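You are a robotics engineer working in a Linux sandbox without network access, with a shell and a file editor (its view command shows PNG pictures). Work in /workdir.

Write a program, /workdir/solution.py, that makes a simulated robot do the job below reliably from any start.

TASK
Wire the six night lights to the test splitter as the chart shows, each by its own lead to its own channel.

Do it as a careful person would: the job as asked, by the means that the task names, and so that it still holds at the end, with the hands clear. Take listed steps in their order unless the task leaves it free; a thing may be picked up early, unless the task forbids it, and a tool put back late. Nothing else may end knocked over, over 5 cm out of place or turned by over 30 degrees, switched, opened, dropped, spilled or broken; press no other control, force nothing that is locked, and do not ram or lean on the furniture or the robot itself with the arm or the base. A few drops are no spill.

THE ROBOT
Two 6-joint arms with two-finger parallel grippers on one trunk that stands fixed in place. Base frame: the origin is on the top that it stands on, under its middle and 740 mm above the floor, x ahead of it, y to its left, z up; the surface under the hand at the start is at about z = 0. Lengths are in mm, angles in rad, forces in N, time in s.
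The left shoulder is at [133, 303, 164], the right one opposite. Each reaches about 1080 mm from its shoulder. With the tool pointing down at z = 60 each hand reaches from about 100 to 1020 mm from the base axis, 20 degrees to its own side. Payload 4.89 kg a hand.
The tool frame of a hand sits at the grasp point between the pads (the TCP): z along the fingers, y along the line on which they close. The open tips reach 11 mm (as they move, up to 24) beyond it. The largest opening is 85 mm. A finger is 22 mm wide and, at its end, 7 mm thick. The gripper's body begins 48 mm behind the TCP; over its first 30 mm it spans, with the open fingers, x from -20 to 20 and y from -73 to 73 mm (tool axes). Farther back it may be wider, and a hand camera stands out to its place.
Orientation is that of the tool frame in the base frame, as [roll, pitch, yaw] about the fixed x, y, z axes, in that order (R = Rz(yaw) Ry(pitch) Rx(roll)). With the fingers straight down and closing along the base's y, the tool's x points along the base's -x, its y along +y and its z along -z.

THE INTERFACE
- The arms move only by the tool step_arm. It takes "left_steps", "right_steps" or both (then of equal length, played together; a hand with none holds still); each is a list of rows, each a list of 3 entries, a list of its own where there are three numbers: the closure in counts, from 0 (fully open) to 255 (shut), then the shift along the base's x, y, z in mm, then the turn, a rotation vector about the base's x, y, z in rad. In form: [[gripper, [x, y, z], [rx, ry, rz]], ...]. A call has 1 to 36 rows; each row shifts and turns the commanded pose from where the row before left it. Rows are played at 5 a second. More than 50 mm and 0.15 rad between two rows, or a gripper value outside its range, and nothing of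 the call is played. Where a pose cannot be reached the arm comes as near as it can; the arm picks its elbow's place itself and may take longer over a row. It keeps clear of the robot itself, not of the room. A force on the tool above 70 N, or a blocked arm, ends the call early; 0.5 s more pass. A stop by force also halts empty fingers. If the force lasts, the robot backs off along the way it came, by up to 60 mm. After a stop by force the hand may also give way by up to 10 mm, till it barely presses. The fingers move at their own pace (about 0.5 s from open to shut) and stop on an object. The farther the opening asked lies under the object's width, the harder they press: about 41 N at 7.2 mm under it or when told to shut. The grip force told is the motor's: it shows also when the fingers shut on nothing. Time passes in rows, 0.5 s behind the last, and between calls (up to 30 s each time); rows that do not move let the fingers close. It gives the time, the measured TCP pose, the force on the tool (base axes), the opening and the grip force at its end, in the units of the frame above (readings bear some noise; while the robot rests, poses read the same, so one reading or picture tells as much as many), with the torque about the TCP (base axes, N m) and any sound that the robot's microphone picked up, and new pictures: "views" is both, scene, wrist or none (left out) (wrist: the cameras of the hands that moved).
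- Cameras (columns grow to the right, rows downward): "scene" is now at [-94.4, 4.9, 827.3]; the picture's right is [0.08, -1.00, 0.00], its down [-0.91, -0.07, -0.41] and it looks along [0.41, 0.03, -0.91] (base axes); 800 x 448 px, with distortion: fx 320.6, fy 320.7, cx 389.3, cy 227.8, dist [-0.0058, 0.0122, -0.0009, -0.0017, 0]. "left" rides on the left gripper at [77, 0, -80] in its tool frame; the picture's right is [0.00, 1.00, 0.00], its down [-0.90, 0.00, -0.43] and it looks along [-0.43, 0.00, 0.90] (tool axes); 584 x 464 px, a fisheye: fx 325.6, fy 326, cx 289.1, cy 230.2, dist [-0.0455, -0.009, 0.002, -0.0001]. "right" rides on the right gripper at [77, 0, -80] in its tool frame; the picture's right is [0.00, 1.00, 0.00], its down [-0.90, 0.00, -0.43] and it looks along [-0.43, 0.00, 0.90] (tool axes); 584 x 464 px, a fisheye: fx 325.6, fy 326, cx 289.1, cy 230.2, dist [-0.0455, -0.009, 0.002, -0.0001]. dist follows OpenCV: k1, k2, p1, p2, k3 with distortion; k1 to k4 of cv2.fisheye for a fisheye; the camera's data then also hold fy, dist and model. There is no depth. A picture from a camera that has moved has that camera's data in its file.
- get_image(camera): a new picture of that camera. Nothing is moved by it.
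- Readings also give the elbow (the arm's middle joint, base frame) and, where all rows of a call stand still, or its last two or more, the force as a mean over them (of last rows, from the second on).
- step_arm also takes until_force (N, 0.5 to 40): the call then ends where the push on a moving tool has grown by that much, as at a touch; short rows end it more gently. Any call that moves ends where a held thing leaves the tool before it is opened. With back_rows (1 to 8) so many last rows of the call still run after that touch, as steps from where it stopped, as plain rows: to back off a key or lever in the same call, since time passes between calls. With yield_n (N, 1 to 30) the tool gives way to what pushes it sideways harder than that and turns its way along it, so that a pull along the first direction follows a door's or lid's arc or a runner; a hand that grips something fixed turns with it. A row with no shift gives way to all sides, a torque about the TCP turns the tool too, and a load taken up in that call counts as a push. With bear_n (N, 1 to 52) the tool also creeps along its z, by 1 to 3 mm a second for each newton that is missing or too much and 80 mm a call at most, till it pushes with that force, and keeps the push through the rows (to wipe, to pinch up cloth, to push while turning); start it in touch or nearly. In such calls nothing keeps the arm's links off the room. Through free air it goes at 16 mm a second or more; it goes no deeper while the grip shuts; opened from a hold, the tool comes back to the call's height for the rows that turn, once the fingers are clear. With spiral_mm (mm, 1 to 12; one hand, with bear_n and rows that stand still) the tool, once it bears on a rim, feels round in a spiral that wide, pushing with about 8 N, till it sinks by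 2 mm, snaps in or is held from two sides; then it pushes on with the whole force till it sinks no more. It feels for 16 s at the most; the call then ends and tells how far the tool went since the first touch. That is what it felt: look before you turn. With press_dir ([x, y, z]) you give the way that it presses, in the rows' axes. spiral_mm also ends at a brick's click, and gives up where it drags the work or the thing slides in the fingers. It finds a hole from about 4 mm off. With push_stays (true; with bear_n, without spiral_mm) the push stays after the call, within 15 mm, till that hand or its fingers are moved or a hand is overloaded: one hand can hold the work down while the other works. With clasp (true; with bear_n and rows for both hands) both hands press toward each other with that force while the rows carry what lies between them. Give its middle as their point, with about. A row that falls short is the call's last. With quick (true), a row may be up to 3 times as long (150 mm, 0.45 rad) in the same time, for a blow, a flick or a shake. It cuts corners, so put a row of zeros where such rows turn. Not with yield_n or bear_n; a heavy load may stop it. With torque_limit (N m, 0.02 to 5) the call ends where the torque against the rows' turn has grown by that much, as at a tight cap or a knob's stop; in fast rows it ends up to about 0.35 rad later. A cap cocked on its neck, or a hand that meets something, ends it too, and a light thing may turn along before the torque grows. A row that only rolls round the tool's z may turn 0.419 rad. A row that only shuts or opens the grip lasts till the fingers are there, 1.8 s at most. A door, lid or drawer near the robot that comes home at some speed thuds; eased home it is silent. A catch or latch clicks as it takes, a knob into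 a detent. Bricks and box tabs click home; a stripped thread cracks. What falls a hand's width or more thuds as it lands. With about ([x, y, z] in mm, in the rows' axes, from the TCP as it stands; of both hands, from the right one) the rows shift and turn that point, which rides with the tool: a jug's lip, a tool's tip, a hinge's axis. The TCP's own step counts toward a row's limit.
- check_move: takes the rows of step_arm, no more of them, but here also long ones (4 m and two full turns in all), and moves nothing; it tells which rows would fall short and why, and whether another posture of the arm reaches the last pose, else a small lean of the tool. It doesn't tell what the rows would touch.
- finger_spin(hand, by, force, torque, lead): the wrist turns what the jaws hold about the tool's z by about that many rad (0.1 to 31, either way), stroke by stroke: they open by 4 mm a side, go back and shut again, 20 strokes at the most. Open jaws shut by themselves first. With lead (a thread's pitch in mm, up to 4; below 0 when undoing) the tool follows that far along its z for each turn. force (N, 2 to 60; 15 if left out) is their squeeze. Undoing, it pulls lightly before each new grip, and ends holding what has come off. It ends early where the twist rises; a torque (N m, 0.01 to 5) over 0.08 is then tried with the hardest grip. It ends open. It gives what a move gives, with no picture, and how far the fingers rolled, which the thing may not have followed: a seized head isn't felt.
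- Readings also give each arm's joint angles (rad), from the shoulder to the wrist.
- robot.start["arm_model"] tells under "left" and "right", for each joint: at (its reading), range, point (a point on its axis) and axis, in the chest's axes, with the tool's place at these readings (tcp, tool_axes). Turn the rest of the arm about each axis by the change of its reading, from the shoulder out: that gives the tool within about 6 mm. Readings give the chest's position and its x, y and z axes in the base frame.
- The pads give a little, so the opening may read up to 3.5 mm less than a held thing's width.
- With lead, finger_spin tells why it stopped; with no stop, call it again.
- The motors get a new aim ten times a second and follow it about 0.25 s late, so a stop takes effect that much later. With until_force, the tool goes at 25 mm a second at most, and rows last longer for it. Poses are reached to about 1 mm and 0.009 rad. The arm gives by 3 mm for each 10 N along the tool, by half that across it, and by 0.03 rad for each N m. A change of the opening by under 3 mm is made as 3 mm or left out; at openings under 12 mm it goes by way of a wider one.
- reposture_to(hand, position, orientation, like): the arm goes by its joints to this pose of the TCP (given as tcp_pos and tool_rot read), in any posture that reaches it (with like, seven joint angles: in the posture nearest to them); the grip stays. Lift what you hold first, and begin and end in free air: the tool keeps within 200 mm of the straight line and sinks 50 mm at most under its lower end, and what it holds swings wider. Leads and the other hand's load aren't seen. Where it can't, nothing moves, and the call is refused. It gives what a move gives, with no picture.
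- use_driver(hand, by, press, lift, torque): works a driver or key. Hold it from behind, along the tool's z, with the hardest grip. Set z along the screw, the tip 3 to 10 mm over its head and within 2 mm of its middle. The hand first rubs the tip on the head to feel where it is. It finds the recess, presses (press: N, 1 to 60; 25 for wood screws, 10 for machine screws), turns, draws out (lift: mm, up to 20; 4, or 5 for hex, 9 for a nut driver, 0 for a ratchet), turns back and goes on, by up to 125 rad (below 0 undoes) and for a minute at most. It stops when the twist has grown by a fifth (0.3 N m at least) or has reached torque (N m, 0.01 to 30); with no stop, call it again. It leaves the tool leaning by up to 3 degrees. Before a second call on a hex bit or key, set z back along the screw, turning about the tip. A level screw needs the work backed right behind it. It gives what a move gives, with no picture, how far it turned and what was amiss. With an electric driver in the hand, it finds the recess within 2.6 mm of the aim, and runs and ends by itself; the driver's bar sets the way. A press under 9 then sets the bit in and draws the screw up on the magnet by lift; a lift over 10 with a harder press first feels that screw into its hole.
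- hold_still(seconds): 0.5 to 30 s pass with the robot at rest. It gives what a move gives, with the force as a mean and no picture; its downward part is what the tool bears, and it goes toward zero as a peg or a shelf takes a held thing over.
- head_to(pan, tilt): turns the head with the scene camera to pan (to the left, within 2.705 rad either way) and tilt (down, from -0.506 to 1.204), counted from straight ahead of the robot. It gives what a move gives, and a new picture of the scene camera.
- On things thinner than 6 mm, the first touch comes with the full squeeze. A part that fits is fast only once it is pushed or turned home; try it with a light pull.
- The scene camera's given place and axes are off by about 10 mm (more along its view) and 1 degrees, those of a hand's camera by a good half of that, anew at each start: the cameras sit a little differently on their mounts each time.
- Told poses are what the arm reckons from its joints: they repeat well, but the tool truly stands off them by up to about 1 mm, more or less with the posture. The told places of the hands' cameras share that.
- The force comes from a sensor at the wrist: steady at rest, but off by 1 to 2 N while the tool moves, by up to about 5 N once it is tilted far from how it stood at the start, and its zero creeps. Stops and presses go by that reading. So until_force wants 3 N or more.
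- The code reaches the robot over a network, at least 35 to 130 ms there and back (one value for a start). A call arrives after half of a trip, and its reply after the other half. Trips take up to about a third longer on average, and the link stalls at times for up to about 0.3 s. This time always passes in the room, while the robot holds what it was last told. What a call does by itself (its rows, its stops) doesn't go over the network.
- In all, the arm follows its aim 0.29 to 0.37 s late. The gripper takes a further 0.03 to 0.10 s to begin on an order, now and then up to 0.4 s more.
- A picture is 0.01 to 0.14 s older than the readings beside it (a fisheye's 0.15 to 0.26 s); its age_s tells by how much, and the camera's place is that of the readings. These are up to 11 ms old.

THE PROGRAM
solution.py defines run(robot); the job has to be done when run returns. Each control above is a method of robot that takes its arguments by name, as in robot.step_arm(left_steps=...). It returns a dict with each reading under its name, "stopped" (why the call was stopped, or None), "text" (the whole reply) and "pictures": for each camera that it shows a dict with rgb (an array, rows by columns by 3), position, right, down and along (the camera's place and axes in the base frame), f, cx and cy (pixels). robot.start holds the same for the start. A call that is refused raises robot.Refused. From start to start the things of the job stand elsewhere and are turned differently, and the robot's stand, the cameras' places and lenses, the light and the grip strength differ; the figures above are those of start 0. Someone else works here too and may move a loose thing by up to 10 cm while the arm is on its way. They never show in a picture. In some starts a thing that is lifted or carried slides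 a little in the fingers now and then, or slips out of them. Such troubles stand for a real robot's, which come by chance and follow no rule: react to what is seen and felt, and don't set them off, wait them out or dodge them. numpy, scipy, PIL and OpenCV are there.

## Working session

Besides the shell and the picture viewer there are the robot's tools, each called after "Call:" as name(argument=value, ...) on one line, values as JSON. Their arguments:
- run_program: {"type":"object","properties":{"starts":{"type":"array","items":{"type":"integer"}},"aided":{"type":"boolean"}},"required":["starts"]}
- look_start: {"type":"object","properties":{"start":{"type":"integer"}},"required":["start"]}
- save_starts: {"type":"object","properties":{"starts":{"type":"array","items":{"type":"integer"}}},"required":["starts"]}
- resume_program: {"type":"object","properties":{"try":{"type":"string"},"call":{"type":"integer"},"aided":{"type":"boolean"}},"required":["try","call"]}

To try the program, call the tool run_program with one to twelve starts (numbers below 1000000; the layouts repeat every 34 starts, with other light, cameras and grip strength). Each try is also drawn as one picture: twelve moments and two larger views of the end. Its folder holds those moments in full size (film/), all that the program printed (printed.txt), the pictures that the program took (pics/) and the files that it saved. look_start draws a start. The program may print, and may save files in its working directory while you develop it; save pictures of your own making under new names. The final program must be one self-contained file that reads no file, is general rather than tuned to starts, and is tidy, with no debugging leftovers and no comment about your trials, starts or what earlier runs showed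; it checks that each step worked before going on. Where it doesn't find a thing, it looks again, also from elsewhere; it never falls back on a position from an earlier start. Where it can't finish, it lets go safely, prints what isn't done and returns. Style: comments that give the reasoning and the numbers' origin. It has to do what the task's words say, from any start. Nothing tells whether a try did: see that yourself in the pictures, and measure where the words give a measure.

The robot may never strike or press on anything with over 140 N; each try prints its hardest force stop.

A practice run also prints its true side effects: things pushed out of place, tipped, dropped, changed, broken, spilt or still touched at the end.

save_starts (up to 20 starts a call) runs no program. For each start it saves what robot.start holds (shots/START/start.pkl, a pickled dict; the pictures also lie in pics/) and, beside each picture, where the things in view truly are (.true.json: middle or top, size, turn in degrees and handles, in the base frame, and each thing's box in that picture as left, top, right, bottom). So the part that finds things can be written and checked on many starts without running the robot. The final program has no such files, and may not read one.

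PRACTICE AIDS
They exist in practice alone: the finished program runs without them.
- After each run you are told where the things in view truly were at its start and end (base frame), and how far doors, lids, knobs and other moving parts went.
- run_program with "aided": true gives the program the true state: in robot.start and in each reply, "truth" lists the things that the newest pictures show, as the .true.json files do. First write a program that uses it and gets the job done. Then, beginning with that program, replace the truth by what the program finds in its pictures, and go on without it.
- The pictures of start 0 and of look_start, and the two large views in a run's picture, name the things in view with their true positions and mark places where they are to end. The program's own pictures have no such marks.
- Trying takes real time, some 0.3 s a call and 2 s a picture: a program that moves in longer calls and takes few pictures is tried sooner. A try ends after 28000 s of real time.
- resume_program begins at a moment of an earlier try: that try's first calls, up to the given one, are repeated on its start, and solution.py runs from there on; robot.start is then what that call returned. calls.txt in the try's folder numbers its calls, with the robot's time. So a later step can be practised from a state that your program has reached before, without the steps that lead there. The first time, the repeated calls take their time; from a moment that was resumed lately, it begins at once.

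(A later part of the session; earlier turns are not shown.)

```bash
cd /workdir && cat src/f_mat.py src/m_arm.py
```

```text
MAT_U, MAT_D = np.arange(-450.0, 530.0), np.arange(0.0, 440.0)    # all that a lead can be pushed to
PLUG_Z = 6.0              # the axis of a plug that lies on the table
# What a lead adds to the mat's log(red / green) and log(blue / green); shadows change neither.
TINTS = {"red": (0.75, -0.12), "yellow": (0.22, -0.8), "green": (-0.45, -0.45), "blue": (-0.27, 0.35)}


def ramp(values, low, high):
    return np.clip((values - low) / (high - low), 0, 1)


def cells(rail, points):
    """Points as (column, row) of the unrolled mat."""
    u, d = rail.local(points)
    return np.stack([u - MAT_U[0], d - MAT_D[0]], -1)


def paint(canvas, corners):
    """Fill the convex hull of some (column, row) points, to a sixteenth of a pixel."""
    hull = cv2.convexHull(np.round(np.asarray(corners) * 16).astype(np.int32))
    return cv2.fillConvexPoly(canvas, hull, 1, cv2.LINE_8, 4)


def prism(centre, yaw, back, front, width, height, rounded):
    """The corners of a level box or cylinder that runs from back to front along yaw."""
    angles = np.arange(12) * np.pi / 6
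    ring = np.stack([np.cos(angles), np.sin(angles)], 1) if rounded else np.array([[1, 1], [1, -1], [-1, -1], [-1, 1]])
    ring = ring[:, :1] * beside(yaw) * width / 2 + ring[:, 1:] * UP * height / 2
    return centre + np.concatenate([ring + back * heading(yaw), ring + front * heading(yaw)])


def plug_parts(kind, centre, yaw):
    """Body, sleeve with the cord's first 5 mm, and metal tip."""
    rounded = kind == "round"
    return (prism(centre, yaw, -BODY_HALF, BODY_HALF, PLUG_WIDTH[kind], PLUG_HEIGHT[kind], rounded),
            np.concatenate([prism(centre, yaw, -BODY_HALF, -BODY_HALF, 8, 8, True),
                            prism(centre, yaw, SLEEVE_END - 5, SLEEVE_END, 4, 4, True)]),
            prism(centre, yaw, BODY_HALF, TIP_END, *((5.5, 5.5) if rounded else (13, 5)), rounded))


class Plug:
    def __init__(self, colour, kind, centre, yaw, score):
        self.colour, self.kind, self.centre, self.yaw, self.score = colour, kind, centre, yaw, score


class Mat:
    """The table before the rail as one hand picture shows it, unrolled at 1 mm a pixel.

    shares[colour] tells how much of each pixel is that lead.  What the picture doesn't show is
    taken from an earlier mat, if one is given.
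    """

    def __init__(self, view, rail, finger_tips, earlier=None):
        self.view, self.rail = view, rail
        points = rail.point(MAT_U[None], MAT_D[:, None], PLUG_Z)
        pixels = view.project(points)
        tips = view.project(finger_tips)
        between = np.abs(pixels[..., 0] - tips[:, 0].mean()) < 0.36 * np.ptp(tips[:, 0])
        self.seen = ((pixels > 2).all(-1) & (pixels[..., 0] < view.rgb.shape[1] - 3)
                     & (norm(pixels - view.centre) < 0.94 * view.focus[0])       # the fisheye's bright circle
                     & (pixels[..., 1] < tips[:, 1].min() - 5 + 90 * between)
                     & (norm(points - view.position) < 1.9 * view.position[2])   # steeper than 32 degrees
                     & (MAT_D[:, None] > 5))
        planes = log_colour(sample(view.rgb, pixels))
        coarse, known = planes[::4, ::4], self.seen[::4, ::4, None].astype(np.float32)
        filler = ndimage.gaussian_filter(coarse * known, (6, 6, 0)) / (ndimage.gaussian_filter(known, (6, 6, 0)) + 1e-9)
        # Over 52 mm, three plugs' widths, the median is the bare mat with its shadows.
        bare = cv2.resize(ndimage.median_filter(np.where(known, coarse, filler), (13, 13, 1)), self.seen.shape[::-1])
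        light, tint = (planes - bare)[..., 0], (planes - bare)[..., 1:]
        strength = norm(tint)
        self.shares = {}
        for colour, typical in TINTS.items():
            along = tint @ typical / norm(typical)
            self.shares[colour] = ramp(along / norm(typical), 0.2, 0.6) * ramp(along / (strength + 1e-6), 0.8, 0.9)
        # Black and white are greys: a little warmer than the bluish mat, and darker or lighter.
        grey = 1 - ramp(cv2.dilate(strength, np.ones((3, 3))), 0.24, 0.34)
        warmth = np.clip(cv2.GaussianBlur(tint[..., 0] - tint[..., 1], (0, 0), 1.0), -0.2, 0.15)
        self.shares["black"] = grey * ramp(2 * warmth - light, 0.35, 0.7) * ramp(-light, 0.1, 0.2)
        headroom = np.clip((np.log(261) - bare[..., 0]) / 0.4, 0.4, 1)           # white clips on a bright mat
        self.shares["white"] = grey * ramp((2 * warmth + light) / headroom, 0.17, 0.37) * ramp(light, -0.08, 0.02)
        for colour, share in self.shares.items():
            self.shares[colour] = np.where(self.seen, share, earlier.shares[colour] if earlier else 0).astype(np.float32)
        self.known = self.seen | (earlier.known if earlier else False)
        # Anything under 3 mm wide is a halo or a shadow's edge, not a cord.
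        self.clutter = cv2.morphologyEx(np.max(list(self.shares.values()), axis=0), cv2.MORPH_OPEN,
                                        cv2.getStructuringElement(cv2.MORPH_CROSS, (3, 3)))

    def outline(self, corners):
        """The cells in which these points of the room show."""
        return cells(self.rail, self.view.slide_to_height(corners, PLUG_Z))

    def match(self, colour, kind, centre, yaw, reach):
        """The best fit of a plug's outline at this yaw, within reach of centre: score, place."""
        size = 36
        corner = np.floor(cells(self.rail, centre)) - size
        body, sleeve, tip = (cv2.resize(paint(np.zeros((6 * size,) * 2, np.float32), (self.outline(part) - corner) * 3 + 1),
                                        (2 * size,) * 2, interpolation=cv2.INTER_AREA)
                             for part in plug_parts(kind, centre, yaw))
        shape = np.maximum(body, sleeve)
        near = cv2.dilate(np.maximum(shape, tip), cv2.getStructuringElement(cv2.MORPH_ELLIPSE, (9, 9)))
        weights = np.where(shape > 0, 2 * shape - 1, -near)
        if colour not in TINTS:                   # the tip's metal may look black or white
            weights *= 1 - 0.9 * tip * (1 - shape)
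        patch = cv2.warpAffine(self.shares[colour], np.column_stack([np.eye(2), reach - corner]),
                               (2 * (size + reach),) * 2)
        gain = cv2.matchTemplate(patch, weights, cv2.TM_CCORR)
        # What the outline holds, less what lies around it and less half of what it lacks.
        score = (gain + 0.5 * cv2.matchTemplate(patch - 1, shape, cv2.TM_CCORR)) / shape.sum()
        row, column = np.array(ndimage.center_of_mass(np.maximum(score - score.max() + 0.03, 0))) - reach
        return score.max(), centre + column * beside(self.rail.yaw) - row * heading(self.rail.yaw)

    def plugs(self, colour, seated=()):
        """All that looks like a plug of this colour, the best first, but for those in these sockets."""
        thick = cv2.GaussianBlur(self.shares[colour], (0, 0), 5.0)
        for socket in seated:
            thick *= 1 - paint(np.zeros_like(thick), self.outline(
                prism(self.rail.point(SOCKET_U[socket], 0, SOCKET_Z), self.rail.yaw, -42, 0, 22, 14, False)))
        found = []
        while len(found) < 5 and thick.max() > 0.45:              # a cord alone reaches about 0.33
            row, column = np.unravel_index(thick.argmax(), thick.shape)
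            centre = self.rail.point(MAT_U[column], MAT_D[row], PLUG_Z)
            fits = []
            for kind in PLUG_WIDTH:
                score, place, yaw = max(((*self.match(colour, kind, centre, yaw, 10), yaw)
                                         for yaw in np.radians(np.arange(0, 360, 12))), key=lambda fit: fit[0])
                turns = yaw + np.radians(np.arange(-10, 11, 2))
                scores = np.array([self.match(colour, kind, place, turn, 3)[0] for turn in turns])
                yaw = np.average(turns, weights=np.maximum(scores - scores.max() + 0.02, 0))
                score, place = self.match(colour, kind, place, yaw, 3)
                fits.append(Plug(colour, kind, place, wrap(yaw), score))
            found.append(max(fits, key=lambda plug: plug.score))
            cv2.circle(thick, (int(column), int(row)), 7, 0, -1)
            thick *= 1 - paint(np.zeros_like(thick), self.outline(
                prism(found[-1].centre, found[-1].yaw, SLEEVE_END, TIP_END, PLUG_WIDTH[found[-1].kind] + 4, 12, False)))
        return sorted(found, key=lambda plug: -plug.score)

    def strands(self, colour):
        """Points about 8 mm apart on the bare stretches of a cord, each with the cord's yaw there."""
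        share = self.shares[colour]
        parts, _ = ndimage.label(cv2.GaussianBlur(share, (0, 0), 1.0) > 0.35)
        rows, mixed, columns = (ndimage.gaussian_filter(share, 2.0, order=order) for order in ((2, 0), (1, 1), (0, 2)))
        # A 4 mm ridge curves by -0.12 across and not at all along; a plug is flat on top.
        spread = np.hypot(columns - rows, 2 * mixed)
        ridge = np.where((np.bincount(parts.ravel())[parts] > 150) & (parts > 0)
                         & (cv2.GaussianBlur(share, (0, 0), 5.0) < 0.4), spread - rows - columns, 0) / 2
        found = []
        while ridge.max() > 0.07 and len(found) < 60:
            row, column = np.unravel_index(ridge.argmax(), ridge.shape)
            cv2.circle(ridge, (int(column), int(row)), 8, 0, -1)
            slope = np.arctan2(2 * mixed[row, column], columns[row, column] - rows[row, column]) / 2
            found.append((self.view.slide_to_height(self.rail.point(MAT_U[column], MAT_D[row], PLUG_Z), CORD_RADIUS),
                          self.rail.yaw + np.pi / 2 + slope))
        return found

    def distance(self, colours):
        """Each cell's distance from these leads."""
        leads = np.minimum(sum(self.shares[colour] for colour in colours), self.clutter)
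        return cv2.distanceTransform((leads < 0.5).astype(np.uint8), cv2.DIST_L2, 3)

    def room(self, colour):
        """Each cell's distance from the other leads; unseen ones count as half good."""
        room = self.distance(set(self.shares) - {colour})
        return np.where(self.known, room, np.minimum(room, 25))

    def filled(self, colour, socket):
        """The share of this colour where the rear half of a plug in this socket would show."""
        points = self.rail.point(SOCKET_U[socket] + np.arange(-4, 5), np.arange(13, 25)[:, None], SOCKET_Z + 3)
        return sample(self.shares[colour], self.outline(points)).mean()

    def in_the_way(self, point, yaw, width, opening):
        """The area of lead under two fingers that come down beside a thing, and close on it."""
        along, across = np.mgrid[-FINGER_HALF - 1:FINGER_HALF + 1.1, width / 2 + 2.5:opening / 2 + FINGER_THICK + 1.1]
        return sum(np.sum(sample(self.clutter, cells(self.rail, point + along[..., None] * heading(yaw)
                                                     + side * across[..., None] * beside(yaw))) > 0.5)
                   for side in (1, -1))


ROW_SHIFT, ROW_TURN, MAX_ROWS = 48.0, 0.14, 36   # just under what one call of step_arm takes
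SETTLE_ROWS = 2           # a hand picture is 0.2 s old, and the arm 0.3 s late
# From the arm model: the wrist is 242 mm behind the TCP and runs 134 mm beside the plane of two
# links that reach 817 mm together, and 100 mm beyond their end.
WRIST_BACK, WRIST_OFFSET, LINKS, WRIST_BEYOND, SHOULDER_Z = 242.0, 134.0, 817.0, 100.0, 164.0
# From check_move: the least radius about its own base at which the wrist clears the shoulder, by
# the TCP's height, and the place of the trunk's post.
INNER_REACH = ((25, 100, 300, 400), (260, 215, 200, 150))
KEEP_OFF_BASE, TRUNK = 290.0, np.array([-90.0, 0.0, 0.0])
PARK_RADIUS, PARK_Z = 450.0, 380.0               # the fingers then pass over the 300 mm high charts
PARK_AZIMUTH = {"left": np.radians(140), "right": np.radians(-30)}   # on the right, a wall may be near


class Setback(Exception):
    """A step didn't go as planned."""


def tool_axes(yaw, tilt):
    """Fingers down and the camera behind a plug that points along yaw; tilt leans the hand back."""
    return Rotation.from_euler("yz", [np.pi - tilt, yaw])


def pose(point, yaw, tilt=0.0):
    return np.array([*point, yaw, tilt])


def at_height(target, z):
    return pose([*target[:2], z], *target[3:])


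class Arm:
    def __init__(self, robot, hand):
        self.robot, self.hand = robot, hand
        self.base = np.array([*robot.start["arm_model"][hand]["point"][0][:2], 0.0])
        self.grip, self.parked, self.heard = 0, False, collections.Counter()
        self.mount, self.mount_fit, self.finger_pictures = np.zeros(6), 0.0, [robot.start["pictures"][hand]]
        self.read(robot.start)

    def read(self, reply):
        self.reply = reply
        self.point = np.array(reply[self.hand + "_tcp_pos"], float)
        self.axes = Rotation.from_euler("xyz", reply[self.hand + "_tool_rot"])
        self.force = np.array(reply[self.hand + "_ft_force"], float)
        self.width = reply[self.hand + "_width"]
        self.heard.update({sound: str(reply.get("heard")).count(sound) for sound in ("snap", "pop")})

    def view(self):
        """The last picture.  Those with open fingers also serve to find the camera's seat."""
        picture = self.reply["pictures"][self.hand]
        if self.mount_fit < 0.85 and self.width > FULL_OPENING - 1:
            self.finger_pictures.append(picture)
            self.mount, self.mount_fit = find_mount(self.finger_pictures, self.point, self.axes)
        return View(picture, self.mount)

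    def finger_tips(self):
        return self.point + self.axes.apply([[FINGER_HALF, side * FULL_OPENING / 2, 11] for side in (1, -1)])

    def swing(self, point):
        """The azimuth of the arm's links when the tool is at this point."""
        x, y = point[:2] - self.base[:2]
        return np.arctan2(y, x) + np.sign(self.base[1]) * np.arcsin(min(WRIST_OFFSET / np.hypot(x, y), 1))

    def unwind(self, target):
        """The same pose, with the yaw that lies within the wrist's half turn either way."""
        swing = self.swing(target)
        return pose(target[:3], swing + wrap(target[3] - swing), target[4])

    def pose(self):
        ahead = self.axes.apply([-1, 0, 0])
        return self.unwind(pose(self.point, np.arctan2(ahead[1], ahead[0]), np.arcsin(ahead[2])))

    def shifted(self, shift):
        return self.pose() + [*shift, 0, 0]

    def may_reach(self, target, margin=0.0):
        """A quick guess from the arm's build, which also holds while it is parked."""
        wrist = target[:3] + WRIST_BACK * (np.cos(target[4]) * UP - np.sin(target[4]) * heading(target[3]))
        radius = norm(wrist[:2] - self.base[:2])
        stretch = np.hypot(np.sqrt(max(radius ** 2 - WRIST_OFFSET ** 2, 0)) - WRIST_BEYOND, wrist[2] - SHOULDER_Z)
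        other_base = min(norm(point[:2] - self.base[:2] * [1, -1]) for point in (wrist, target))
        return (radius > np.interp(target[2], *INNER_REACH) + margin and stretch < LINKS - 5 - margin
                and other_base > 120 + 2 * margin and norm(target[:2] - TRUNK[:2]) > 140 + margin)

    def within_reach(self, target):
        """The target, drawn toward the middle of the arm's range as far as is needed."""
        outward = (target[:3] - self.base) * [1, 1, 0]
        middle = pose(self.base + outward * PARK_RADIUS / norm(outward) + target[2] * UP, *target[3:])
        return next((step for step in np.linspace(target, middle, 40) if self.may_reach(step, 5)), middle)

    def can_reach(self, *targets):
        """Ask the robot, in rows as short as one call allows."""
        for stride in range(1, 9):
            poses = self.path(targets, stride * ROW_SHIFT, stride * ROW_TURN)
            if len(poses) <= MAX_ROWS:
                break
        try:
            return "fall short" not in self.robot.check_move(**{self.hand + "_steps": self.rows(poses)})["text"]
        except self.robot.Refused:
            return False

    def path(self, targets, step, turn=ROW_TURN):
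        """Poses a row apart, on straight lines that bend only to keep off the arm's own base."""
        poses = [self.pose()]
        for target in map(self.unwind, targets):
            line = np.linspace(poses[-1], target, 200)
            outward = line[:, :2] - self.base[:2]
            radius = norm(outward)
            least = np.minimum(KEEP_OFF_BASE, np.linspace(radius[0], radius[-1], 200))
            if norm(outward[-1] - outward[0]) > ROW_SHIFT:
                line[:, :2] = self.base[:2] + outward * np.maximum(least / radius, 1)[:, None]
            change = np.diff(line, axis=0)
            cost = np.maximum(norm(change[:, :3]) / step, norm(change[:, 3:]) / turn) + 1e-9
            cost = np.concatenate([[0], np.cumsum(cost)])
            marks = np.linspace(0, cost[-1], int(cost[-1]) + 2)[1:]
            poses.extend(np.column_stack([np.interp(marks, cost, column) for column in line.T]))
        return poses[1:]

    def rows(self, poses):
        """Rows from the measured pose.  Every move here ends unloaded, so that is the commanded one too."""
        points = np.array([self.point] + [target[:3] for target in poses])
        axes = [self.axes] + [tool_axes(*target[3:]) for target in poses]
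        return [[self.grip, shift.tolist(), (after * before.inv()).as_rotvec().tolist()]
                for shift, before, after in zip(np.diff(points, axis=0), axes, axes[1:])]

    def play(self, rows, look=False, **options):
        try:
            self.read(self.robot.step_arm(**{self.hand + "_steps": rows}, views="wrist" if look else "none", **options))
        except self.robot.Refused as refusal:
            raise Setback(f"a move was refused: {refusal}") from refusal

    def move(self, *targets, step=ROW_SHIFT, look=False):
        """Go through the targets in free air."""
        for way in (targets, targets[-1:]):       # an arm that has given way to a load lands off at first
            poses = self.path(way, step)
            rows = self.rows(poses + poses[-1:] * SETTLE_ROWS * look)
            for first in range(0, len(rows), MAX_ROWS):
                self.play(rows[first:first + MAX_ROWS], look and first + MAX_ROWS >= len(rows))
                if self.reply["stopped"]:
                    raise Setback(f"the {self.hand} arm was stopped: {self.reply['stopped']}")
            if norm(self.point - targets[-1][:3]) < 6:
                return
        raise Setback(f"the {self.hand} arm fell short of its aim")

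    def feel(self, target, force, step, look=False, **options):
        """Go toward the target till the push has grown by force; True if it has."""
        poses = self.path([target], step)
        self.play(self.rows(poses + poses[-1:] * SETTLE_ROWS * look)[:MAX_ROWS], look, until_force=force, **options)
        return bool(self.reply["stopped"])

    def rise(self, z):
        if self.point[2] < z - 5:
            self.move(self.within_reach(at_height(self.pose(), z)), step=30)

    def set_opening(self, opening):
        """The opening that the fingers take during the next move."""
        self.grip = int(round(255 * (1 - opening / FULL_OPENING)))

    def work_fingers(self, opening, look=False):
        self.set_opening(opening)
        self.play([[self.grip, [0, 0, 0], [0, 0, 0]]] * 2, look)

    def around(self, azimuth):
        """Poses at parking height on a circle about the arm's base, from here to that azimuth."""
        x, y = self.point[:2] - self.base[:2]
        start = np.arctan2(y, x)
        points = [self.base + PARK_RADIUS * heading(angle) + PARK_Z * UP
                  for angle in np.linspace(start, azimuth, int(abs(azimuth - start) / 0.6) + 2)[1:]]
        return [pose(point, self.swing(point)) for point in points]

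    def park(self):
        """Out of the other arm's way and the head's view."""
        if not self.parked:
            self.move(self.within_reach(pose([*self.point[:2], PARK_Z], self.pose()[3])),
                      *self.around(PARK_AZIMUTH[self.hand]))
            self.parked = True

    def way_to(self, target):
        """The poses that lead to a target over the table, also from parking."""
        x, y = target[:2] - self.base[:2]
        return (self.around(np.arctan2(y, x))[:-1] if self.parked else []) + [target]
```

```bash
cd /workdir && cat src/n_holds.py src/o_bench.py
```

```text
HOVER_Z, CARRY_Z = 110.0, 90.0                   # the hand's wide parts then clear the figures
SEATED_LENGTH = BODY_HALF - SLEEVE_END           # what stands out of a socket
# Pads 2.5 mm behind a plug's middle stay 5 mm off the face when it is home.  The other places,
# and the narrower gap, are for getting round a cord.
GRIP_SHIFTS, GRIP_GAPS = (-2.5, -6.0, -9.0, -0.5), (4.0, 2.5)
TILTS = np.radians([0, 12, 24, -12, -24])
# A lead that hangs from the hand: how high the TCP must be for the far plug to clear the table by
# 50 mm, and how far behind the TCP the cord comes down.
HANG_Z, HANG_BACK = 480.0, 42.0


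def hand_outline(opening):
    """Points on the underside of the fingers, their links, the gripper's body and the camera."""
    half, points = opening / 2, []
    reach = FINGER_REACH if opening < 40 else 11
    for x, y, z in ((11, half + 7, reach), (11, half + 13, reach - 14), (11, half + 18, reach - 37),
                    (19.5, half + 14, reach - 39), (13.5, half + 32, reach - 45), (20, 73, -48), (45, 45, -80)):
        points += [[across * x, side * y, z] for across in (-1, 0, 1) for side in (-1, -0.5, 0.5, 1)]
    return np.array(points + [[x, y, -62] for x in (55, 100) for y in (-25, 0, 25)])


def is_clear(rail, seated, target, opening):
    """Whether the hand in this pose keeps 3 mm off the rail and all that stands on and by it."""
    points = target[:3] + tool_axes(*target[3:]).apply(hand_outline(opening))
    u, d = rail.local(points)
    heights = [np.where(d < 5, 17, -9),                                        # the rail's board
               np.where(d < 3, np.where(np.abs(u) < 103, RAIL_TOP, 49), -9),   # splitter, lights' bases
               np.where((d < FIGURE_D + 10) & (np.abs(u) > 100), FIGURE_TOP, -9),
               np.where(d < CHART_D + 10, 1.7 * (CHART_D + 20 - d), -9),
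               np.where(u < -RAIL_HALF - 10, 70, -9)]                          # someone else's work
    heights += [np.where((np.abs(u - SOCKET_U[socket]) < 12) & (d < SEATED_LENGTH + 5), SOCKET_Z + 6, -9)
                for socket in seated]
    return bool(np.all(points[:, 2] > np.max(heights, axis=0) + 3))


def grip_pose(point, yaw, tilt):
    """The hand about a plug's axis or a cord's at this point.

    The pads' lowest corner is 4 mm under the axis: 2 mm over the table for a plug, on it for a cord.
    """
    rise = max(point[2] - 4.2, -1) - point[2] + FINGER_REACH * np.cos(tilt) + 9 * abs(np.sin(tilt))
    return pose(point + rise * (UP - np.tan(tilt) * heading(yaw)), yaw, tilt)


def socket_pose(rail, socket, tilt, gap=0.0):
    """The hand on a plug whose body is gap before the socket's face."""
    return grip_pose(rail.point(SOCKET_U[socket], gap + BODY_HALF - GRIP_SHIFTS[0], SOCKET_Z), rail.yaw, tilt)


def serves(arm, rail, socket, tilt=0.0):
    """Whether the arm can push a plug into this socket, let go and rise.  It can't lean over the rail."""
    return tilt >= 0 and arm.may_reach(at_height(socket_pose(rail, socket, tilt, -6), HOVER_Z))


class Hold:
    """A way to take a lead at a point that lies along yaw: by a plug's body, or (plug None) by the cord.

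    socket is where the plug can go without a change of grip, if anywhere.  The hand goes on by the
    poses of lift and then, if it lays the lead along a track, by those of the track, to end.
    """

    def __init__(self, arm, colour, plug, point, yaw, tilt, gap, cost):
        self.arm, self.colour, self.plug, self.point, self.socket = arm, colour, plug, point, None
        self.lift, self.track, self.end = [], None, None
        self.width = PLUG_WIDTH[plug.kind] if plug else 2 * CORD_RADIUS
        self.opening, self.cost = self.width + 2 * gap, cost + 5 * abs(tilt) + 2 * arm.parked
        self.pose = grip_pose(point, yaw, tilt)
        # A leaning hand looks from along its fingers, so that the plug stays in the picture's middle.
        self.hover = pose(self.pose[:3] + (HOVER_Z - self.pose[2]) * (UP - np.tan(tilt) * heading(yaw)), yaw, tilt)

    def is_like(self, other):
        return (self.arm is other.arm and self.pose[4] == other.pose[4] and norm(self.point - other.point) < 20
                and abs(wrap(self.pose[3] - other.pose[3])) < 0.6)

    def is_under_hand(self):
        here = self.arm.pose()
        return norm(here[:3] - self.hover[:3]) < 25 and abs(wrap(here[3] - self.hover[3])) < 0.4

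    def is_held(self):
        """The pads give by 0.5 mm on a plug, and by up to 2.5 mm on a cord."""
        return (self.width - 1.3 if self.plug else EMPTY) < self.arm.width < self.width + 1.3


class Track:
    """A curve on the table along which a hanging lead is laid, far plug first.

    From the held end it veers within 70 mm, and bends where the cord is bent from lying folded.
    end is the hand's last pose.
    """
    RUN = np.arange(10.0, CORD_LENGTH + 30, 10.0)

    def __init__(self, end, veer, bend):
        self.end, self.cost = end, 0.0
        self.yaws = end[3] + np.pi + veer * ramp(self.RUN, 0, 70) + bend * ramp(self.RUN, 120, 280)
        steps = np.column_stack([np.cos(self.yaws), np.sin(self.yaws), 0 * self.yaws])
        self.points = end[:3] * [1, 1, 0] - 21 * heading(end[3]) + 10 * np.cumsum(steps, axis=0)

    def poses(self, arm):
        """The hand sinks as fast as it goes on, so the cord hangs straight down onto the curve."""
        points = (self.points + HANG_BACK * heading(self.end[3]) + np.outer(self.RUN + self.end[2] - 22, UP))[:3:-4]
        points = np.vstack([[*points[0, :2], HANG_Z], points])
        # Near its own base the hand leans away from it.
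        leans = -0.35 * ramp(-norm(points[:, :2] - arm.base[:2]), -300, -240)
        return [pose(point, self.end[3], lean) for point, lean in zip(points, leans)]


KINDS = ("flat", "round")
PLUG_SCORE = 0.55          # plugs score 0.7 to 0.9, crossing cords up to 0.45
TAUT_SPAN = 250.0          # between sockets farther apart, a loop in the cord pulls it tight


class Bench:
    """What is known of the work, and the choices that follow from it.  All costs share one rough scale."""

    def __init__(self, arms, rail, chart):
        self.arms, self.rail, self.chart, self.mat = arms, rail, chart, None
        self.colours = {socket: colour for colour, sockets in chart.items() for socket in sockets}
        self.seated, self.fast = set(), set()             # sockets with a plug in, and with one known to be home
        self.plugs = {colour: [] for colour in chart}     # the loose ones
        self.misses = {colour: [] for colour in chart}    # where a hold came to nothing, or None
        self.landings = {colour: [] for colour in chart}  # where a far plug was meant to land

    def socket(self, colour, kind):
        return self.chart[colour][KINDS.index(kind)]

    def loose(self, colour):
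        return [kind for kind in KINDS if self.socket(colour, kind) not in self.seated]

    def unfinished(self):
        return [colour for colour in self.chart if self.loose(colour)]

    def begun(self):
        return [colour for colour in self.chart if len(self.loose(colour)) == 1]

    def find_plugs(self, colour):
        """The loose plugs of one lead that the mat shows, the flat one first."""
        found = {}
        for plug in self.mat.plugs(colour, self.seated.intersection(self.chart[colour])):
            if plug.score > PLUG_SCORE:
                found.setdefault(plug.kind, plug)
        return [found[kind] for kind in self.loose(colour) if kind in found]

    def forget(self, colour):
        self.plugs[colour] = []
        self.mat.shares[colour][:] = 0

    def loop(self, colour):
        """About where a lead lies once both ends are in: half an ellipse of the cord's length."""
        ends = SOCKET_U[list(self.chart[colour])]
        half = max(np.ptp(ends) / 2, 45)          # the stiff cord bends no tighter
        depth = np.sqrt(2 * (CORD_LENGTH / np.pi) ** 2 - half ** 2)
        angles = np.linspace(0, np.pi, 40)
        return self.rail.point(ends.mean() + half * np.cos(angles), SEATED_LENGTH + depth * np.sin(angles), 0)

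    def covers(self, line, colours, blur=55):
        """How far a cord along this line gets in the way of the plugs by which these leads are taken next."""
        return sum(np.exp(-(norm(line - plug.centre).min() / blur) ** 2)
                   for colour in colours for plug in self.plugs[colour][:1])

    def next_lead(self):
        """Finish a lead that has one end in, unless its loop would bury a plug: that one comes first.

        Two half-wired leads on one side of the splitter would get hooked into each other.
        """
        todo, begun = self.unfinished(), self.begun()
        sides = {colour: SOCKET_U[self.socket(colour, "round")] > 0 for colour in todo}

        def cost(colour):
            others = [other for other in todo if other != colour]
            stuck = 20 * (len(self.misses[colour]) // 3)
            if colour in begun:
                return stuck + 2 * self.covers(self.loop(colour), others)
            mates = [other for other in others if sides[other] == sides[colour]]
            outlet = self.rail.point(SOCKET_U[self.socket(colour, "flat")], np.arange(30, 120, 10), 0)
            threat = sum((1 if other in begun else 0.2) * self.covers(self.loop(other), [colour]) for other in others)
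            return (stuck + 1.5 - min(threat, 1.2) + 2 * self.covers(outlet, others)
                    + self.covers(self.loop(colour), mates) + 10 * len(set(mates) & set(begun)))

        return min(todo, key=cost)

    def holds(self, colour):
        """Every way to take this lead that has room for the hand.

        The flat plug goes first, as a round one may roll over without harm.  A lead with one end in
        is taken by its loose plug or, where that fails, pulled out and laid again.
        """
        begun = colour in self.begun()
        spots = [(plug, plug.centre + shift * heading(plug.yaw), plug.yaw, gap,
                  0.4 * rank + 0.3 * (4 - gap) + 6 * (plug.kind == "round" and not begun))
                 for plug in self.plugs[colour] for rank, shift in enumerate(GRIP_SHIFTS) for gap in GRIP_GAPS]
        for point, yaw in [] if begun else self.mat.strands(colour):
            # Best is the cord just behind a plug, with the hand facing that plug.
            onward = min((plug.centre - point for plug in self.plugs[colour]), key=norm, default=200 * UP)
            spots += [(None, point, facing, 5.0, 20 + abs(norm(onward) - 45) / 20 + 4 * (onward @ heading(facing) < 0))
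                      for facing in (yaw, yaw + np.pi)]
        holds = [self.seated_hold(arm, socket, tilt)
                 for socket, arm, tilt in itertools.product(self.seated & set(self.chart[colour]), self.arms, TILTS)
                 if serves(arm, self.rail, socket, tilt)]
        # A fingertip may graze a cord, and tread on one (90 square mm) only when much else has failed.
        allowed = 12 + 15 * len(self.misses[colour] + self.landings[colour][1:])
        for plug, point, yaw, gap, cost in spots:
            width = PLUG_WIDTH[plug.kind] if plug else 2 * CORD_RADIUS
            covered = self.mat.in_the_way(point, yaw, width, width + 2 * gap)
            for arm, tilt in itertools.product(self.arms, TILTS) if covered <= allowed else ():
                hold = Hold(arm, colour, plug, point, yaw, tilt, gap, cost + 0.1 * covered)
                if plug and serves(arm, self.rail, self.socket(colour, plug.kind), tilt):
                    hold.socket = self.socket(colour, plug.kind)
                if ((hold.socket is not None or not begun) and arm.may_reach(hold.pose) and arm.may_reach(hold.hover)
                        and is_clear(self.rail, self.seated, hold.pose, hold.opening)
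                        and is_clear(self.rail, self.seated, hold.hover, FULL_OPENING)):
                    hold.cost += 10 * (hold.socket is None)
                    holds.append(hold)
        for hold in holds:
            repeats = sum(miss is not None and norm(miss - hold.point) < 25 for miss in self.misses[colour])
            hold.cost += 2.5 * repeats ** 2
        return holds

    def seated_hold(self, arm, socket, tilt=0.0, out=0.0):
        """The hold on a plug that stands in its socket, with a gap that the next plug leaves room for."""
        centre, yaw = self.rail.point(SOCKET_U[socket], BODY_HALF + out, SOCKET_Z), self.rail.yaw
        plug = Plug(self.colours[socket], KINDS[socket >= len(PORT_U)], centre, yaw, 1.0)
        hold = Hold(arm, plug.colour, plug, centre + GRIP_SHIFTS[0] * heading(yaw), yaw, tilt, min(GRIP_GAPS), 9)
        hold.socket = socket
        return hold

    def place_cost(self, room, colour, points, yaw, socket):
        """How bad it is if a plug comes to lie at one of these points; also the arms that can then put it in."""
        u, d = self.rail.local(points)
        takers = [arm for arm in self.arms if serves(arm, self.rail, socket)
                  and any(arm.may_reach(grip_pose(points.mean(0), yaw, tilt), 25) for tilt in TILTS[:3:2])]
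        bases = min(norm(points - arm.base).min() for arm in self.arms)
        if not takers or np.abs(u).max() > RAIL_HALF - 15 or d.min() < 95 or d.max() > MAT_D[-1] - 30 or bases < 150:
            return np.inf, takers
        loops = sum(np.exp(-(norm(self.loop(other) - points.mean(0)).min() / 40) ** 2)
                    for other in self.unfinished() if other != colour)
        # Close to a base, whether a plug can be taken hangs on which way it happens to point.
        cramped = 1 - max(ramp(norm(points - arm.base).min(), 200, 290) for arm in takers) * ramp(bases, 120, 230)
        # The fingers need 25 mm about the plug's axis, and the landing is good to 12 mm sideways.
        crowded = 1 - ramp(sample(room, cells(self.rail, points)).min(), 10, 45)
        return 10 * crowded + 5 * cramped + 1.5 * loops, takers

    def tracks(self, arm, colour, end, socket):
        """The tracks by which this arm can come to its end pose, the best first; the far plug is for socket."""
        room, apart, tracks = self.mat.room(colour), self.mat.distance(set(self.begun()) - {colour}), []
        others = [other for other in self.unfinished() if other != colour]
        across = SOCKET_U[socket] - self.rail.local(end[:3])[0]
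        for veer, bend in itertools.product(np.radians(np.arange(-60, 61, 15)), np.radians(np.arange(-120, 121, 20))):
            track = Track(end, veer, bend)
            landing, yaw = track.points[-5::2], track.yaws[-1]    # it lands up to 40 mm short
            cost, takers = self.place_cost(room, colour, landing, yaw, socket)
            if (abs(veer + bend) > 2.4 or cost == np.inf or not all(map(arm.may_reach, track.poses(arm)))
                    or min(norm(track.points - other.base).min() for other in self.arms) < 115):
                continue
            # The wrist will turn the far plug to the rail one way or the other.  The wrong way round
            # for the side of its socket leaves a loop in the cord.
            looped = np.mean([(taker.unwind(pose(landing[1], yaw + error))[3] < yaw + error - np.pi) == (across > 0)
                              for taker in takers for error in (-0.5, 0.5)])
            places = cells(self.rail, track.points)
            track.cost = (cost + looped * (12 if abs(across) > TAUT_SPAN else 2)
                          + 2 * np.mean(sample(room, places[-13:-5]) < 25)        # a kinked cord lands shorter still
                          + 8 * (1 - ramp(sample(apart, places[14:]).min(), 5, 40))   # half-wired leads mustn't cross
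                          + sum(6 * np.exp(-(norm(landing[-1] - tried) / 80) ** 2) for tried in self.landings[colour])
                          + 1.5 * self.covers(track.points, others, 25) + 0.6 * abs(veer) + 0.2 * abs(bend)
                          + norm(landing[1] - self.rail.point(SOCKET_U[socket], 0, 0)) / 110)
            tracks.append(track)
        return sorted(tracks, key=lambda track: track.cost)

    def free_places(self, hold):
        """Poses in which the hand may set its end of the lead down, the best first."""
        room, ahead, places = self.mat.room(hold.colour), heading(self.rail.yaw), []
        socket = self.socket(hold.colour, hold.plug.kind if hold.plug else "flat")
        for u, d in itertools.product(range(-300, 301, 25), range(120, 260, 25)):
            point = self.rail.point(u, d, PLUG_Z if hold.plug else CORD_RADIUS)
            target = grip_pose(point, self.rail.yaw, hold.pose[4])
            points = point + np.outer([-10, 10] if hold.plug else [0, 25, 50], ahead)
            cost = self.place_cost(room, hold.colour, points, self.rail.yaw, socket)[0] + d / 100
            if cost < np.inf and hold.arm.may_reach(target, 5) and hold.arm.may_reach(at_height(target, CARRY_Z), 5):
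                places.append((cost + abs(u - SOCKET_U[socket]) / 300, target))
        return [target for _, target in sorted(places, key=lambda place: place[0])]
```

```bash
cd /workdir && cat src/p_job.py
```

```text
STAGE_GAP = 12.0           # from this far off, the socket shows past the held plug's tip
# Aims about a socket's middle (sideways, up).  The arm lands about 0.5 mm off, anew each time; a
# flat plug finds its way from 1 mm sideways and 1.5 mm in height; one that has slid hangs low.
SEARCH = ((0, 0), (0, 0), (0, 1.8), (0, -1.8), (1.2, 0), (-1.2, 0), (0, 3.6))
MAX_STEPS = 48             # twelve do the job if nothing is in the way


class Job:
    def __init__(self, robot):
        self.robot = robot
        self.arms = [Arm(robot, "left"), Arm(robot, "right")]
        self.bench, self.rail, self.focus = None, None, -70.0     # focus: the u at which the work goes on
        self.presses, self.inspected = collections.Counter(), False

    def give_way_to(self, arm):
        for other in self.arms:
            if other is not arm:
                other.park()

    def look_from(self, arm, target):
        """Take this arm's open hand to a pose for a picture; None if it can't go."""
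        self.give_way_to(arm)
        way = arm.way_to(target)
        if not arm.can_reach(*way):
            return None
        arm.set_opening(FULL_OPENING)
        arm.parked = False
        arm.move(*way, look=True)
        return arm.view()

    def get_bearings(self):
        """Read the chart and find the rail with the head, then measure the rail with a hand."""
        for arm in self.arms:
            arm.park()
        chart = None
        for pan, tilt in ((0.45, 1.05), (0.0, 1.05), (0.8, 0.95), (-0.4, 1.05)):
            view = View(self.robot.head_to(pan=pan, tilt=tilt)["pictures"]["scene"])
            rough = find_rail(view)
            chart = chart or read_chart(view, rough)
            if not chart:
                continue
            # Leaning back, the hand sees the sockets past its fingertips from well before the face.
            for u, arm in itertools.product((0, -90, -180, 120), self.arms[::-1]):
                target = pose(rough.point(u, 70, 115), rough.yaw, np.radians(20))
                close = arm.may_reach(target, 10) and self.look_from(arm, target)
                self.rail = close and fit_rail(close, rough)
                if self.rail:
                    self.bench = Bench(self.arms, self.rail, chart)
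                    return
        raise Setback("the rail and its chart weren't found")

    def scan(self, arm, target):
        """Bring the mat up to date from this pose; False if the arm can't go there."""
        view = arm.may_reach(target) and self.look_from(arm, target)
        if view:
            self.bench.mat = Mat(view, self.rail, arm.finger_tips(), self.bench.mat)
        return bool(view)

    def survey(self, colours, most):
        """Look from high up, from the focus outward, till a plug of each of these leads is known."""
        stations = [(abs(u - self.focus) + 500 * arm.parked + 2 * (d - 100), arm,
                     pose(self.rail.point(u, d, 280), self.rail.yaw, np.radians(-15)))
                    for u, d in ((-200, 100), (-70, 100), (70, 100), (220, 100), (-150, 220), (150, 220))
                    for arm in self.arms]
        for _, arm, target in sorted(stations, key=lambda station: station[0]):
            if self.scan(arm, target):
                for colour in colours:
                    self.bench.plugs[colour] = self.bench.find_plugs(colour) or self.bench.plugs[colour]
                most -= 1
                if most == 0 or all(self.bench.plugs[colour] for colour in colours):
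                    return

    def plan(self, colour, loyalty):
        """The best hold on this lead that its arm really reaches, with the way on from there.

        loyalty favours the hold that the hand is over already.
        """
        bench, failed = self.bench, []

        @functools.cache
        def tracks(arm, socket):
            """A lead is laid whenever its other plug is loose."""
            far = sum(bench.chart[colour]) - socket
            return None if far in bench.seated else bench.tracks(arm, colour, socket_pose(self.rail, socket, 0.0), far)

        def cost(hold):
            laid = None if hold.socket is None else tracks(hold.arm, hold.socket)
            laying = 0 if laid is None else min([track.cost - 4 for track in laid[:1]] + [15])
            return hold.cost + laying - loyalty * hold.is_under_hand()

        for hold in sorted(bench.holds(colour), key=cost):
            if len(failed) < 40 and not any(map(hold.is_like, failed)):
                if self.find_way(hold, hold.socket is not None and tracks(hold.arm, hold.socket) or []):
                    return hold
                failed.append(hold)
        raise Setback(f"no hold on the {colour} lead is in reach")

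    def find_way(self, hold, tracks):
        """Settle the hold's way to its socket, by one of these tracks if possible, or to a free place."""
        arm, bench, tilt = hold.arm, self.bench, hold.pose[4]
        self.give_way_to(arm)
        taking = [*arm.way_to(hold.hover), hold.pose, at_height(hold.pose, CARRY_Z)]
        if not arm.can_reach(*taking):
            return False
        if hold.socket is None:
            far = bench.socket(hold.colour, "flat" if hold.plug and hold.plug.kind == "round" else "round")
            choices = [([end], track) for end in bench.free_places(hold)[:9:2]
                       for track in bench.tracks(arm, hold.colour, end, far)[:1] + [None]]
            choices.sort(key=lambda choice: choice[1] is None)
        else:
            gap = STAGE_GAP + TIP_END - BODY_HALF + norm(hold.point - hold.plug.centre)
            ends = [socket_pose(self.rail, hold.socket, tilt, gap) for gap in (gap, -6)]
            choices = [(ends, track) for track in tracks[:6] + [None]]
        for ends, track in choices:
            arrival = at_height(ends[0], CARRY_Z - 10)
            if track:
                lift = [arm.within_reach(at_height(hold.pose, z)) for z in (220, 350, HANG_Z)] + track.poses(arm)[:1]
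            else:                                 # a leaning hand passes its own base best upright
                middle = (arm.unwind(taking[-1]) + arm.unwind(arrival)) / 2
                lift = [arm.within_reach(middle * [1, 1, 1, 1, 0])] if tilt else []
            if arm.can_reach(*taking, *lift, *(track.poses(arm)[2::2] if track else []), arrival, *ends):
                hold.lift, hold.track, hold.end = lift, track, ends[-1]
                return True
        return False

    def close_in(self, colour):
        """Someone may move a lead meanwhile, so a hold on it counts only once seen from right over it."""
        bench = self.bench
        if not bench.plugs[colour]:
            self.survey([colour], 4)
        hold = self.plan(colour, 0)
        for look in range(5):
            if hold.socket in bench.seated:
                self.look_from(hold.arm, hold.hover)
                return hold
            if not self.scan(hold.arm, hold.hover):
                break
            self.focus = self.rail.local(hold.point)[0]
            bench.plugs[colour] = bench.find_plugs(colour)
            if hold.plug and not bench.plugs[colour]:
                self.survey([colour], 3)
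            hold = self.plan(colour, 2 + 4 * look)
            if hold.is_under_hand():
                return hold
        raise Setback(f"no hold on the {colour} lead was confirmed")

    def advance(self, hold):
        """One step on a lead: put a plug in, or lay the lead where that can be done."""
        arm, bench, refuge = hold.arm, self.bench, hold.pose
        self.take(hold)
        # The tip in the tool frame.  Closing has put it midway between the pads.
        tip = hold.plug and arm.axes.inv().apply(hold.plug.centre + TIP_END * heading(hold.plug.yaw) - arm.point)
        bench.forget(hold.colour)
        try:
            if hold.socket in bench.seated:
                refuge = (bench.free_places(hold) or [refuge])[0]
                self.pull_out(hold)
            arm.move(at_height(arm.pose(), CARRY_Z), *hold.lift, step=35)
            if hold.track:
                self.check_grip(hold)
                bench.landings[hold.colour].append(hold.track.points[-1])
                self.focus = self.rail.local(hold.track.points[-1])[0]
                arm.move(*hold.track.poses(arm)[1:], step=30)
            if hold.socket is None:
                self.set_down(arm, hold.end)
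            else:
                self.plug_in(hold, tip * [1, 0, 1])
        except Setback:
            if arm.width > EMPTY and hold.socket not in bench.seated:
                self.set_down(arm, refuge)
            raise

    def take(self, hold):
        arm = hold.arm
        arm.set_opening(hold.opening)
        # The fingers narrow on the way.  Cords may hang in the air up to the sockets' height.
        arm.move(at_height(hold.pose, HOVER_Z - 20), at_height(hold.pose, hold.pose[2] + 26), step=20)
        arm.feel(hold.pose, 6, 5)
        if arm.point[2] > hold.pose[2] + 3.5:
            raise Setback("a finger came down on something")
        arm.work_fingers(0, look=True)
        self.check_grip(hold)

    @staticmethod
    def check_grip(hold):
        if not hold.is_held():
            raise Setback(f"the fingers are {hold.arm.width} mm apart, not on the {hold.colour} lead")

    def pull_out(self, hold):
        arm, pops = hold.arm, hold.arm.heard["pop"]
        self.bench.fast.discard(hold.socket)
        arm.move(arm.shifted(-20 * heading(self.rail.yaw)), step=5)
        self.check_grip(hold)
        self.bench.seated.remove(hold.socket)
        arm.heard["pop"] = pops

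    def set_down(self, arm, target):
        arm.rise(CARRY_Z - 10)
        arm.move(at_height(target, CARRY_Z - 10), at_height(target, target[2] + 20), step=35)
        arm.feel(target, 5, 5)
        self.let_go(arm)

    @staticmethod
    def let_go(arm):
        """Open by 2.5 mm a side, which the next plug in the splitter leaves room for, and rise."""
        if arm.grip > 220:
            arm.work_fingers(max(arm.width + 5.5, 14))
        arm.rise(HOVER_Z)

    def plug_in(self, hold, tip):
        """Push the held plug in till it snaps, and let go.  If it won't go in, the hand ends clear of the socket."""
        arm, rail, ahead, snaps = hold.arm, self.rail, heading(self.rail.yaw), hold.arm.heard["snap"]

        def tip_at(point):
            return pose(point - tool_axes(rail.yaw, hold.pose[4]).apply(tip), rail.yaw, hold.pose[4])

        def depth():
            return (arm.point + arm.axes.apply(tip) - mouth) @ ahead

        def push(force, **options):
            arm.feel(arm.shifted(max(15 - depth(), 8) * ahead), force, 1.5, **options)
            return arm.heard["snap"] > snaps

        def is_in_mouth():
            """The socket then keeps the tip from moving sideways."""
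            before = arm.pose()
            caught = arm.feel(arm.shifted(3 * beside(rail.yaw)), 4, 0.6)
            arm.move(before)
            return caught

        mouth = rail.point(SOCKET_U[hold.socket], 0, SOCKET_Z)
        stage = tip_at(mouth - STAGE_GAP * ahead)
        # Coming straight down close to the face, the fingers stay inside the neighbours' cords.
        arm.move(at_height(stage, stage[2] + 28), step=35)
        self.check_grip(hold)
        if arm.feel(stage, 8, 5, look=True) and arm.point[2] > stage[2] + 3:
            raise Setback("something lies before the socket")
        seen = find_socket(arm.view(), rail, hold.socket, 6)
        mouth = mouth if seen is None else seen
        for side, up in SEARCH:
            self.check_grip(hold)
            aim = tip_at(mouth + side * beside(rail.yaw) + up * UP - 5 * ahead)
            if arm.feel(aim, 6, 3):               # a finger has met the next plug's shoulder: go over it
                arm.move(arm.shifted(-2 * ahead), arm.shifted(10 * UP - 2 * ahead), at_height(aim, aim[2] + 10), step=8)
                arm.feel(aim, 8, 3)
            # Giving way sideways finds the mouth, but under a hard push it would cock the plug.
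            home = push(12, yield_n=2) or push(19) or depth() > 1.5 and push(27)
            if home or depth() > 0 and is_in_mouth():
                if home or push(40):
                    self.bench.fast.add(hold.socket)
                self.bench.seated.add(hold.socket)
                self.inspected = False
                self.let_go(arm)
                return
            arm.move(arm.shifted(-max(depth() + 8, 2) * ahead), step=8)
        raise Setback(f"the {hold.colour} {hold.plug.kind} plug didn't go in")

    def press_home(self, socket):
        """Push on the shoulders of a plug in doubt, where the pads can't slide; that also tells if it is there."""
        bench, rail = self.bench, self.rail
        self.presses[socket] += 1
        # The pads' front edge is 5 mm farther from the face than a held body would be.
        behind, past = (socket_pose(rail, socket, 0.0, 2 * BODY_HALF + out - 5) for out in (10, -9))
        arm = next((arm for arm in self.by_turn() if serves(arm, rail, socket)
                    and self.look_from(arm, at_height(behind, HOVER_Z))), None)
        if arm is None:
            raise Setback("a plug in doubt is out of reach")
        snaps = arm.heard["snap"]
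        arm.set_opening(20)
        arm.move(at_height(behind, HOVER_Z - 20), at_height(behind, behind[2] + 26), step=20)
        if arm.feel(behind, 6, 5) and arm.point[2] > behind[2] + 2:
            raise Setback("a finger came down on something")
        arm.work_fingers(7)                       # wider than the cord, narrower than either body
        for force in (27, 40):
            touched = arm.feel(past, force, 1.5)
            out = rail.local(arm.point)[1] - FINGER_HALF - 2 * BODY_HALF
            if not touched or out < -5:
                bench.seated.remove(socket)
            elif arm.heard["snap"] > snaps or out < 1.5:
                bench.fast.add(socket)
            if socket in bench.fast or socket not in bench.seated:
                break
        arm.move(arm.shifted(-4 * heading(rail.yaw)), step=4)
        self.let_go(arm)
        if socket in bench.seated - bench.fast:   # it is jammed: begin anew
            self.advance(bench.seated_hold(arm, socket, out=out))

    def by_turn(self):
        """The arms, the one at work first."""
        return sorted(self.arms, key=lambda arm: arm.parked)

    def inspect(self):
        """Look down on the sockets.  A plug that doesn't show is in doubt; after a pop that this
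        doesn't explain, all are."""
        bench, missing = self.bench, set()
        for u in sorted((LIGHT_U[1], 0, LIGHT_U[4]), key=lambda u: u * np.sign(-self.focus)):
            near = {socket for socket in bench.seated if abs(SOCKET_U[socket] - u) < 100}
            station = pose(self.rail.point(u, -10, 200), self.rail.yaw, np.radians(-15))
            if near and any(self.scan(arm, station) for arm in self.by_turn()):
                missing |= {socket for socket in near if bench.mat.filled(bench.colours[socket], socket) < 0.3}
        popped = sum(arm.heard.pop("pop", 0) for arm in self.arms)
        bench.fast -= bench.seated if popped > len(missing) else missing
        self.inspected = True

    def wire(self):
        """One step on the lead whose turn it is."""
        bench, hold = self.bench, None
        self.survey(bench.unfinished(), 3)
        colour = bench.next_lead()
        try:
            hold = self.close_in(colour)
            self.advance(hold)
        except Setback:
            bench.misses[colour].append(hold and hold.point)
            raise

    def step(self):
        """Do what is most pressing; False when nothing is left."""
        bench = self.bench
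        doubtful = bench and [socket for socket in bench.seated - bench.fast if self.presses[socket] < 3]
        if not bench:
            self.get_bearings()
        elif doubtful:
            self.press_home(doubtful[0])
        elif any(arm.heard["pop"] for arm in self.arms) or not (bench.unfinished() or self.inspected):
            self.inspect()
        elif bench.unfinished():
            self.wire()
        else:
            return False
        return True

    def free_hands(self):
        for arm in self.arms:
            try:
                self.let_go(arm)
            except Setback as setback:
                print(f"The {arm.hand} hand isn't clear: {setback}.")

    def report(self):
        if not self.bench:
            print("Not done: no lead is wired.")
            return
        left = [f"the {colour} lead's {kind} plug" for colour, sockets in self.bench.chart.items()
                for kind, socket in zip(KINDS, sockets) if socket not in self.bench.fast]
        print(f"Not done: {', '.join(left)}." if left else "All six lights are wired.")


def run(robot):
    job = Job(robot)
    for _ in range(MAX_STEPS):
        try:
            if not job.step():
                break
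        except Setback as setback:
            print(f"Trying again: {setback}.")
            job.free_hands()
    job.report()
```

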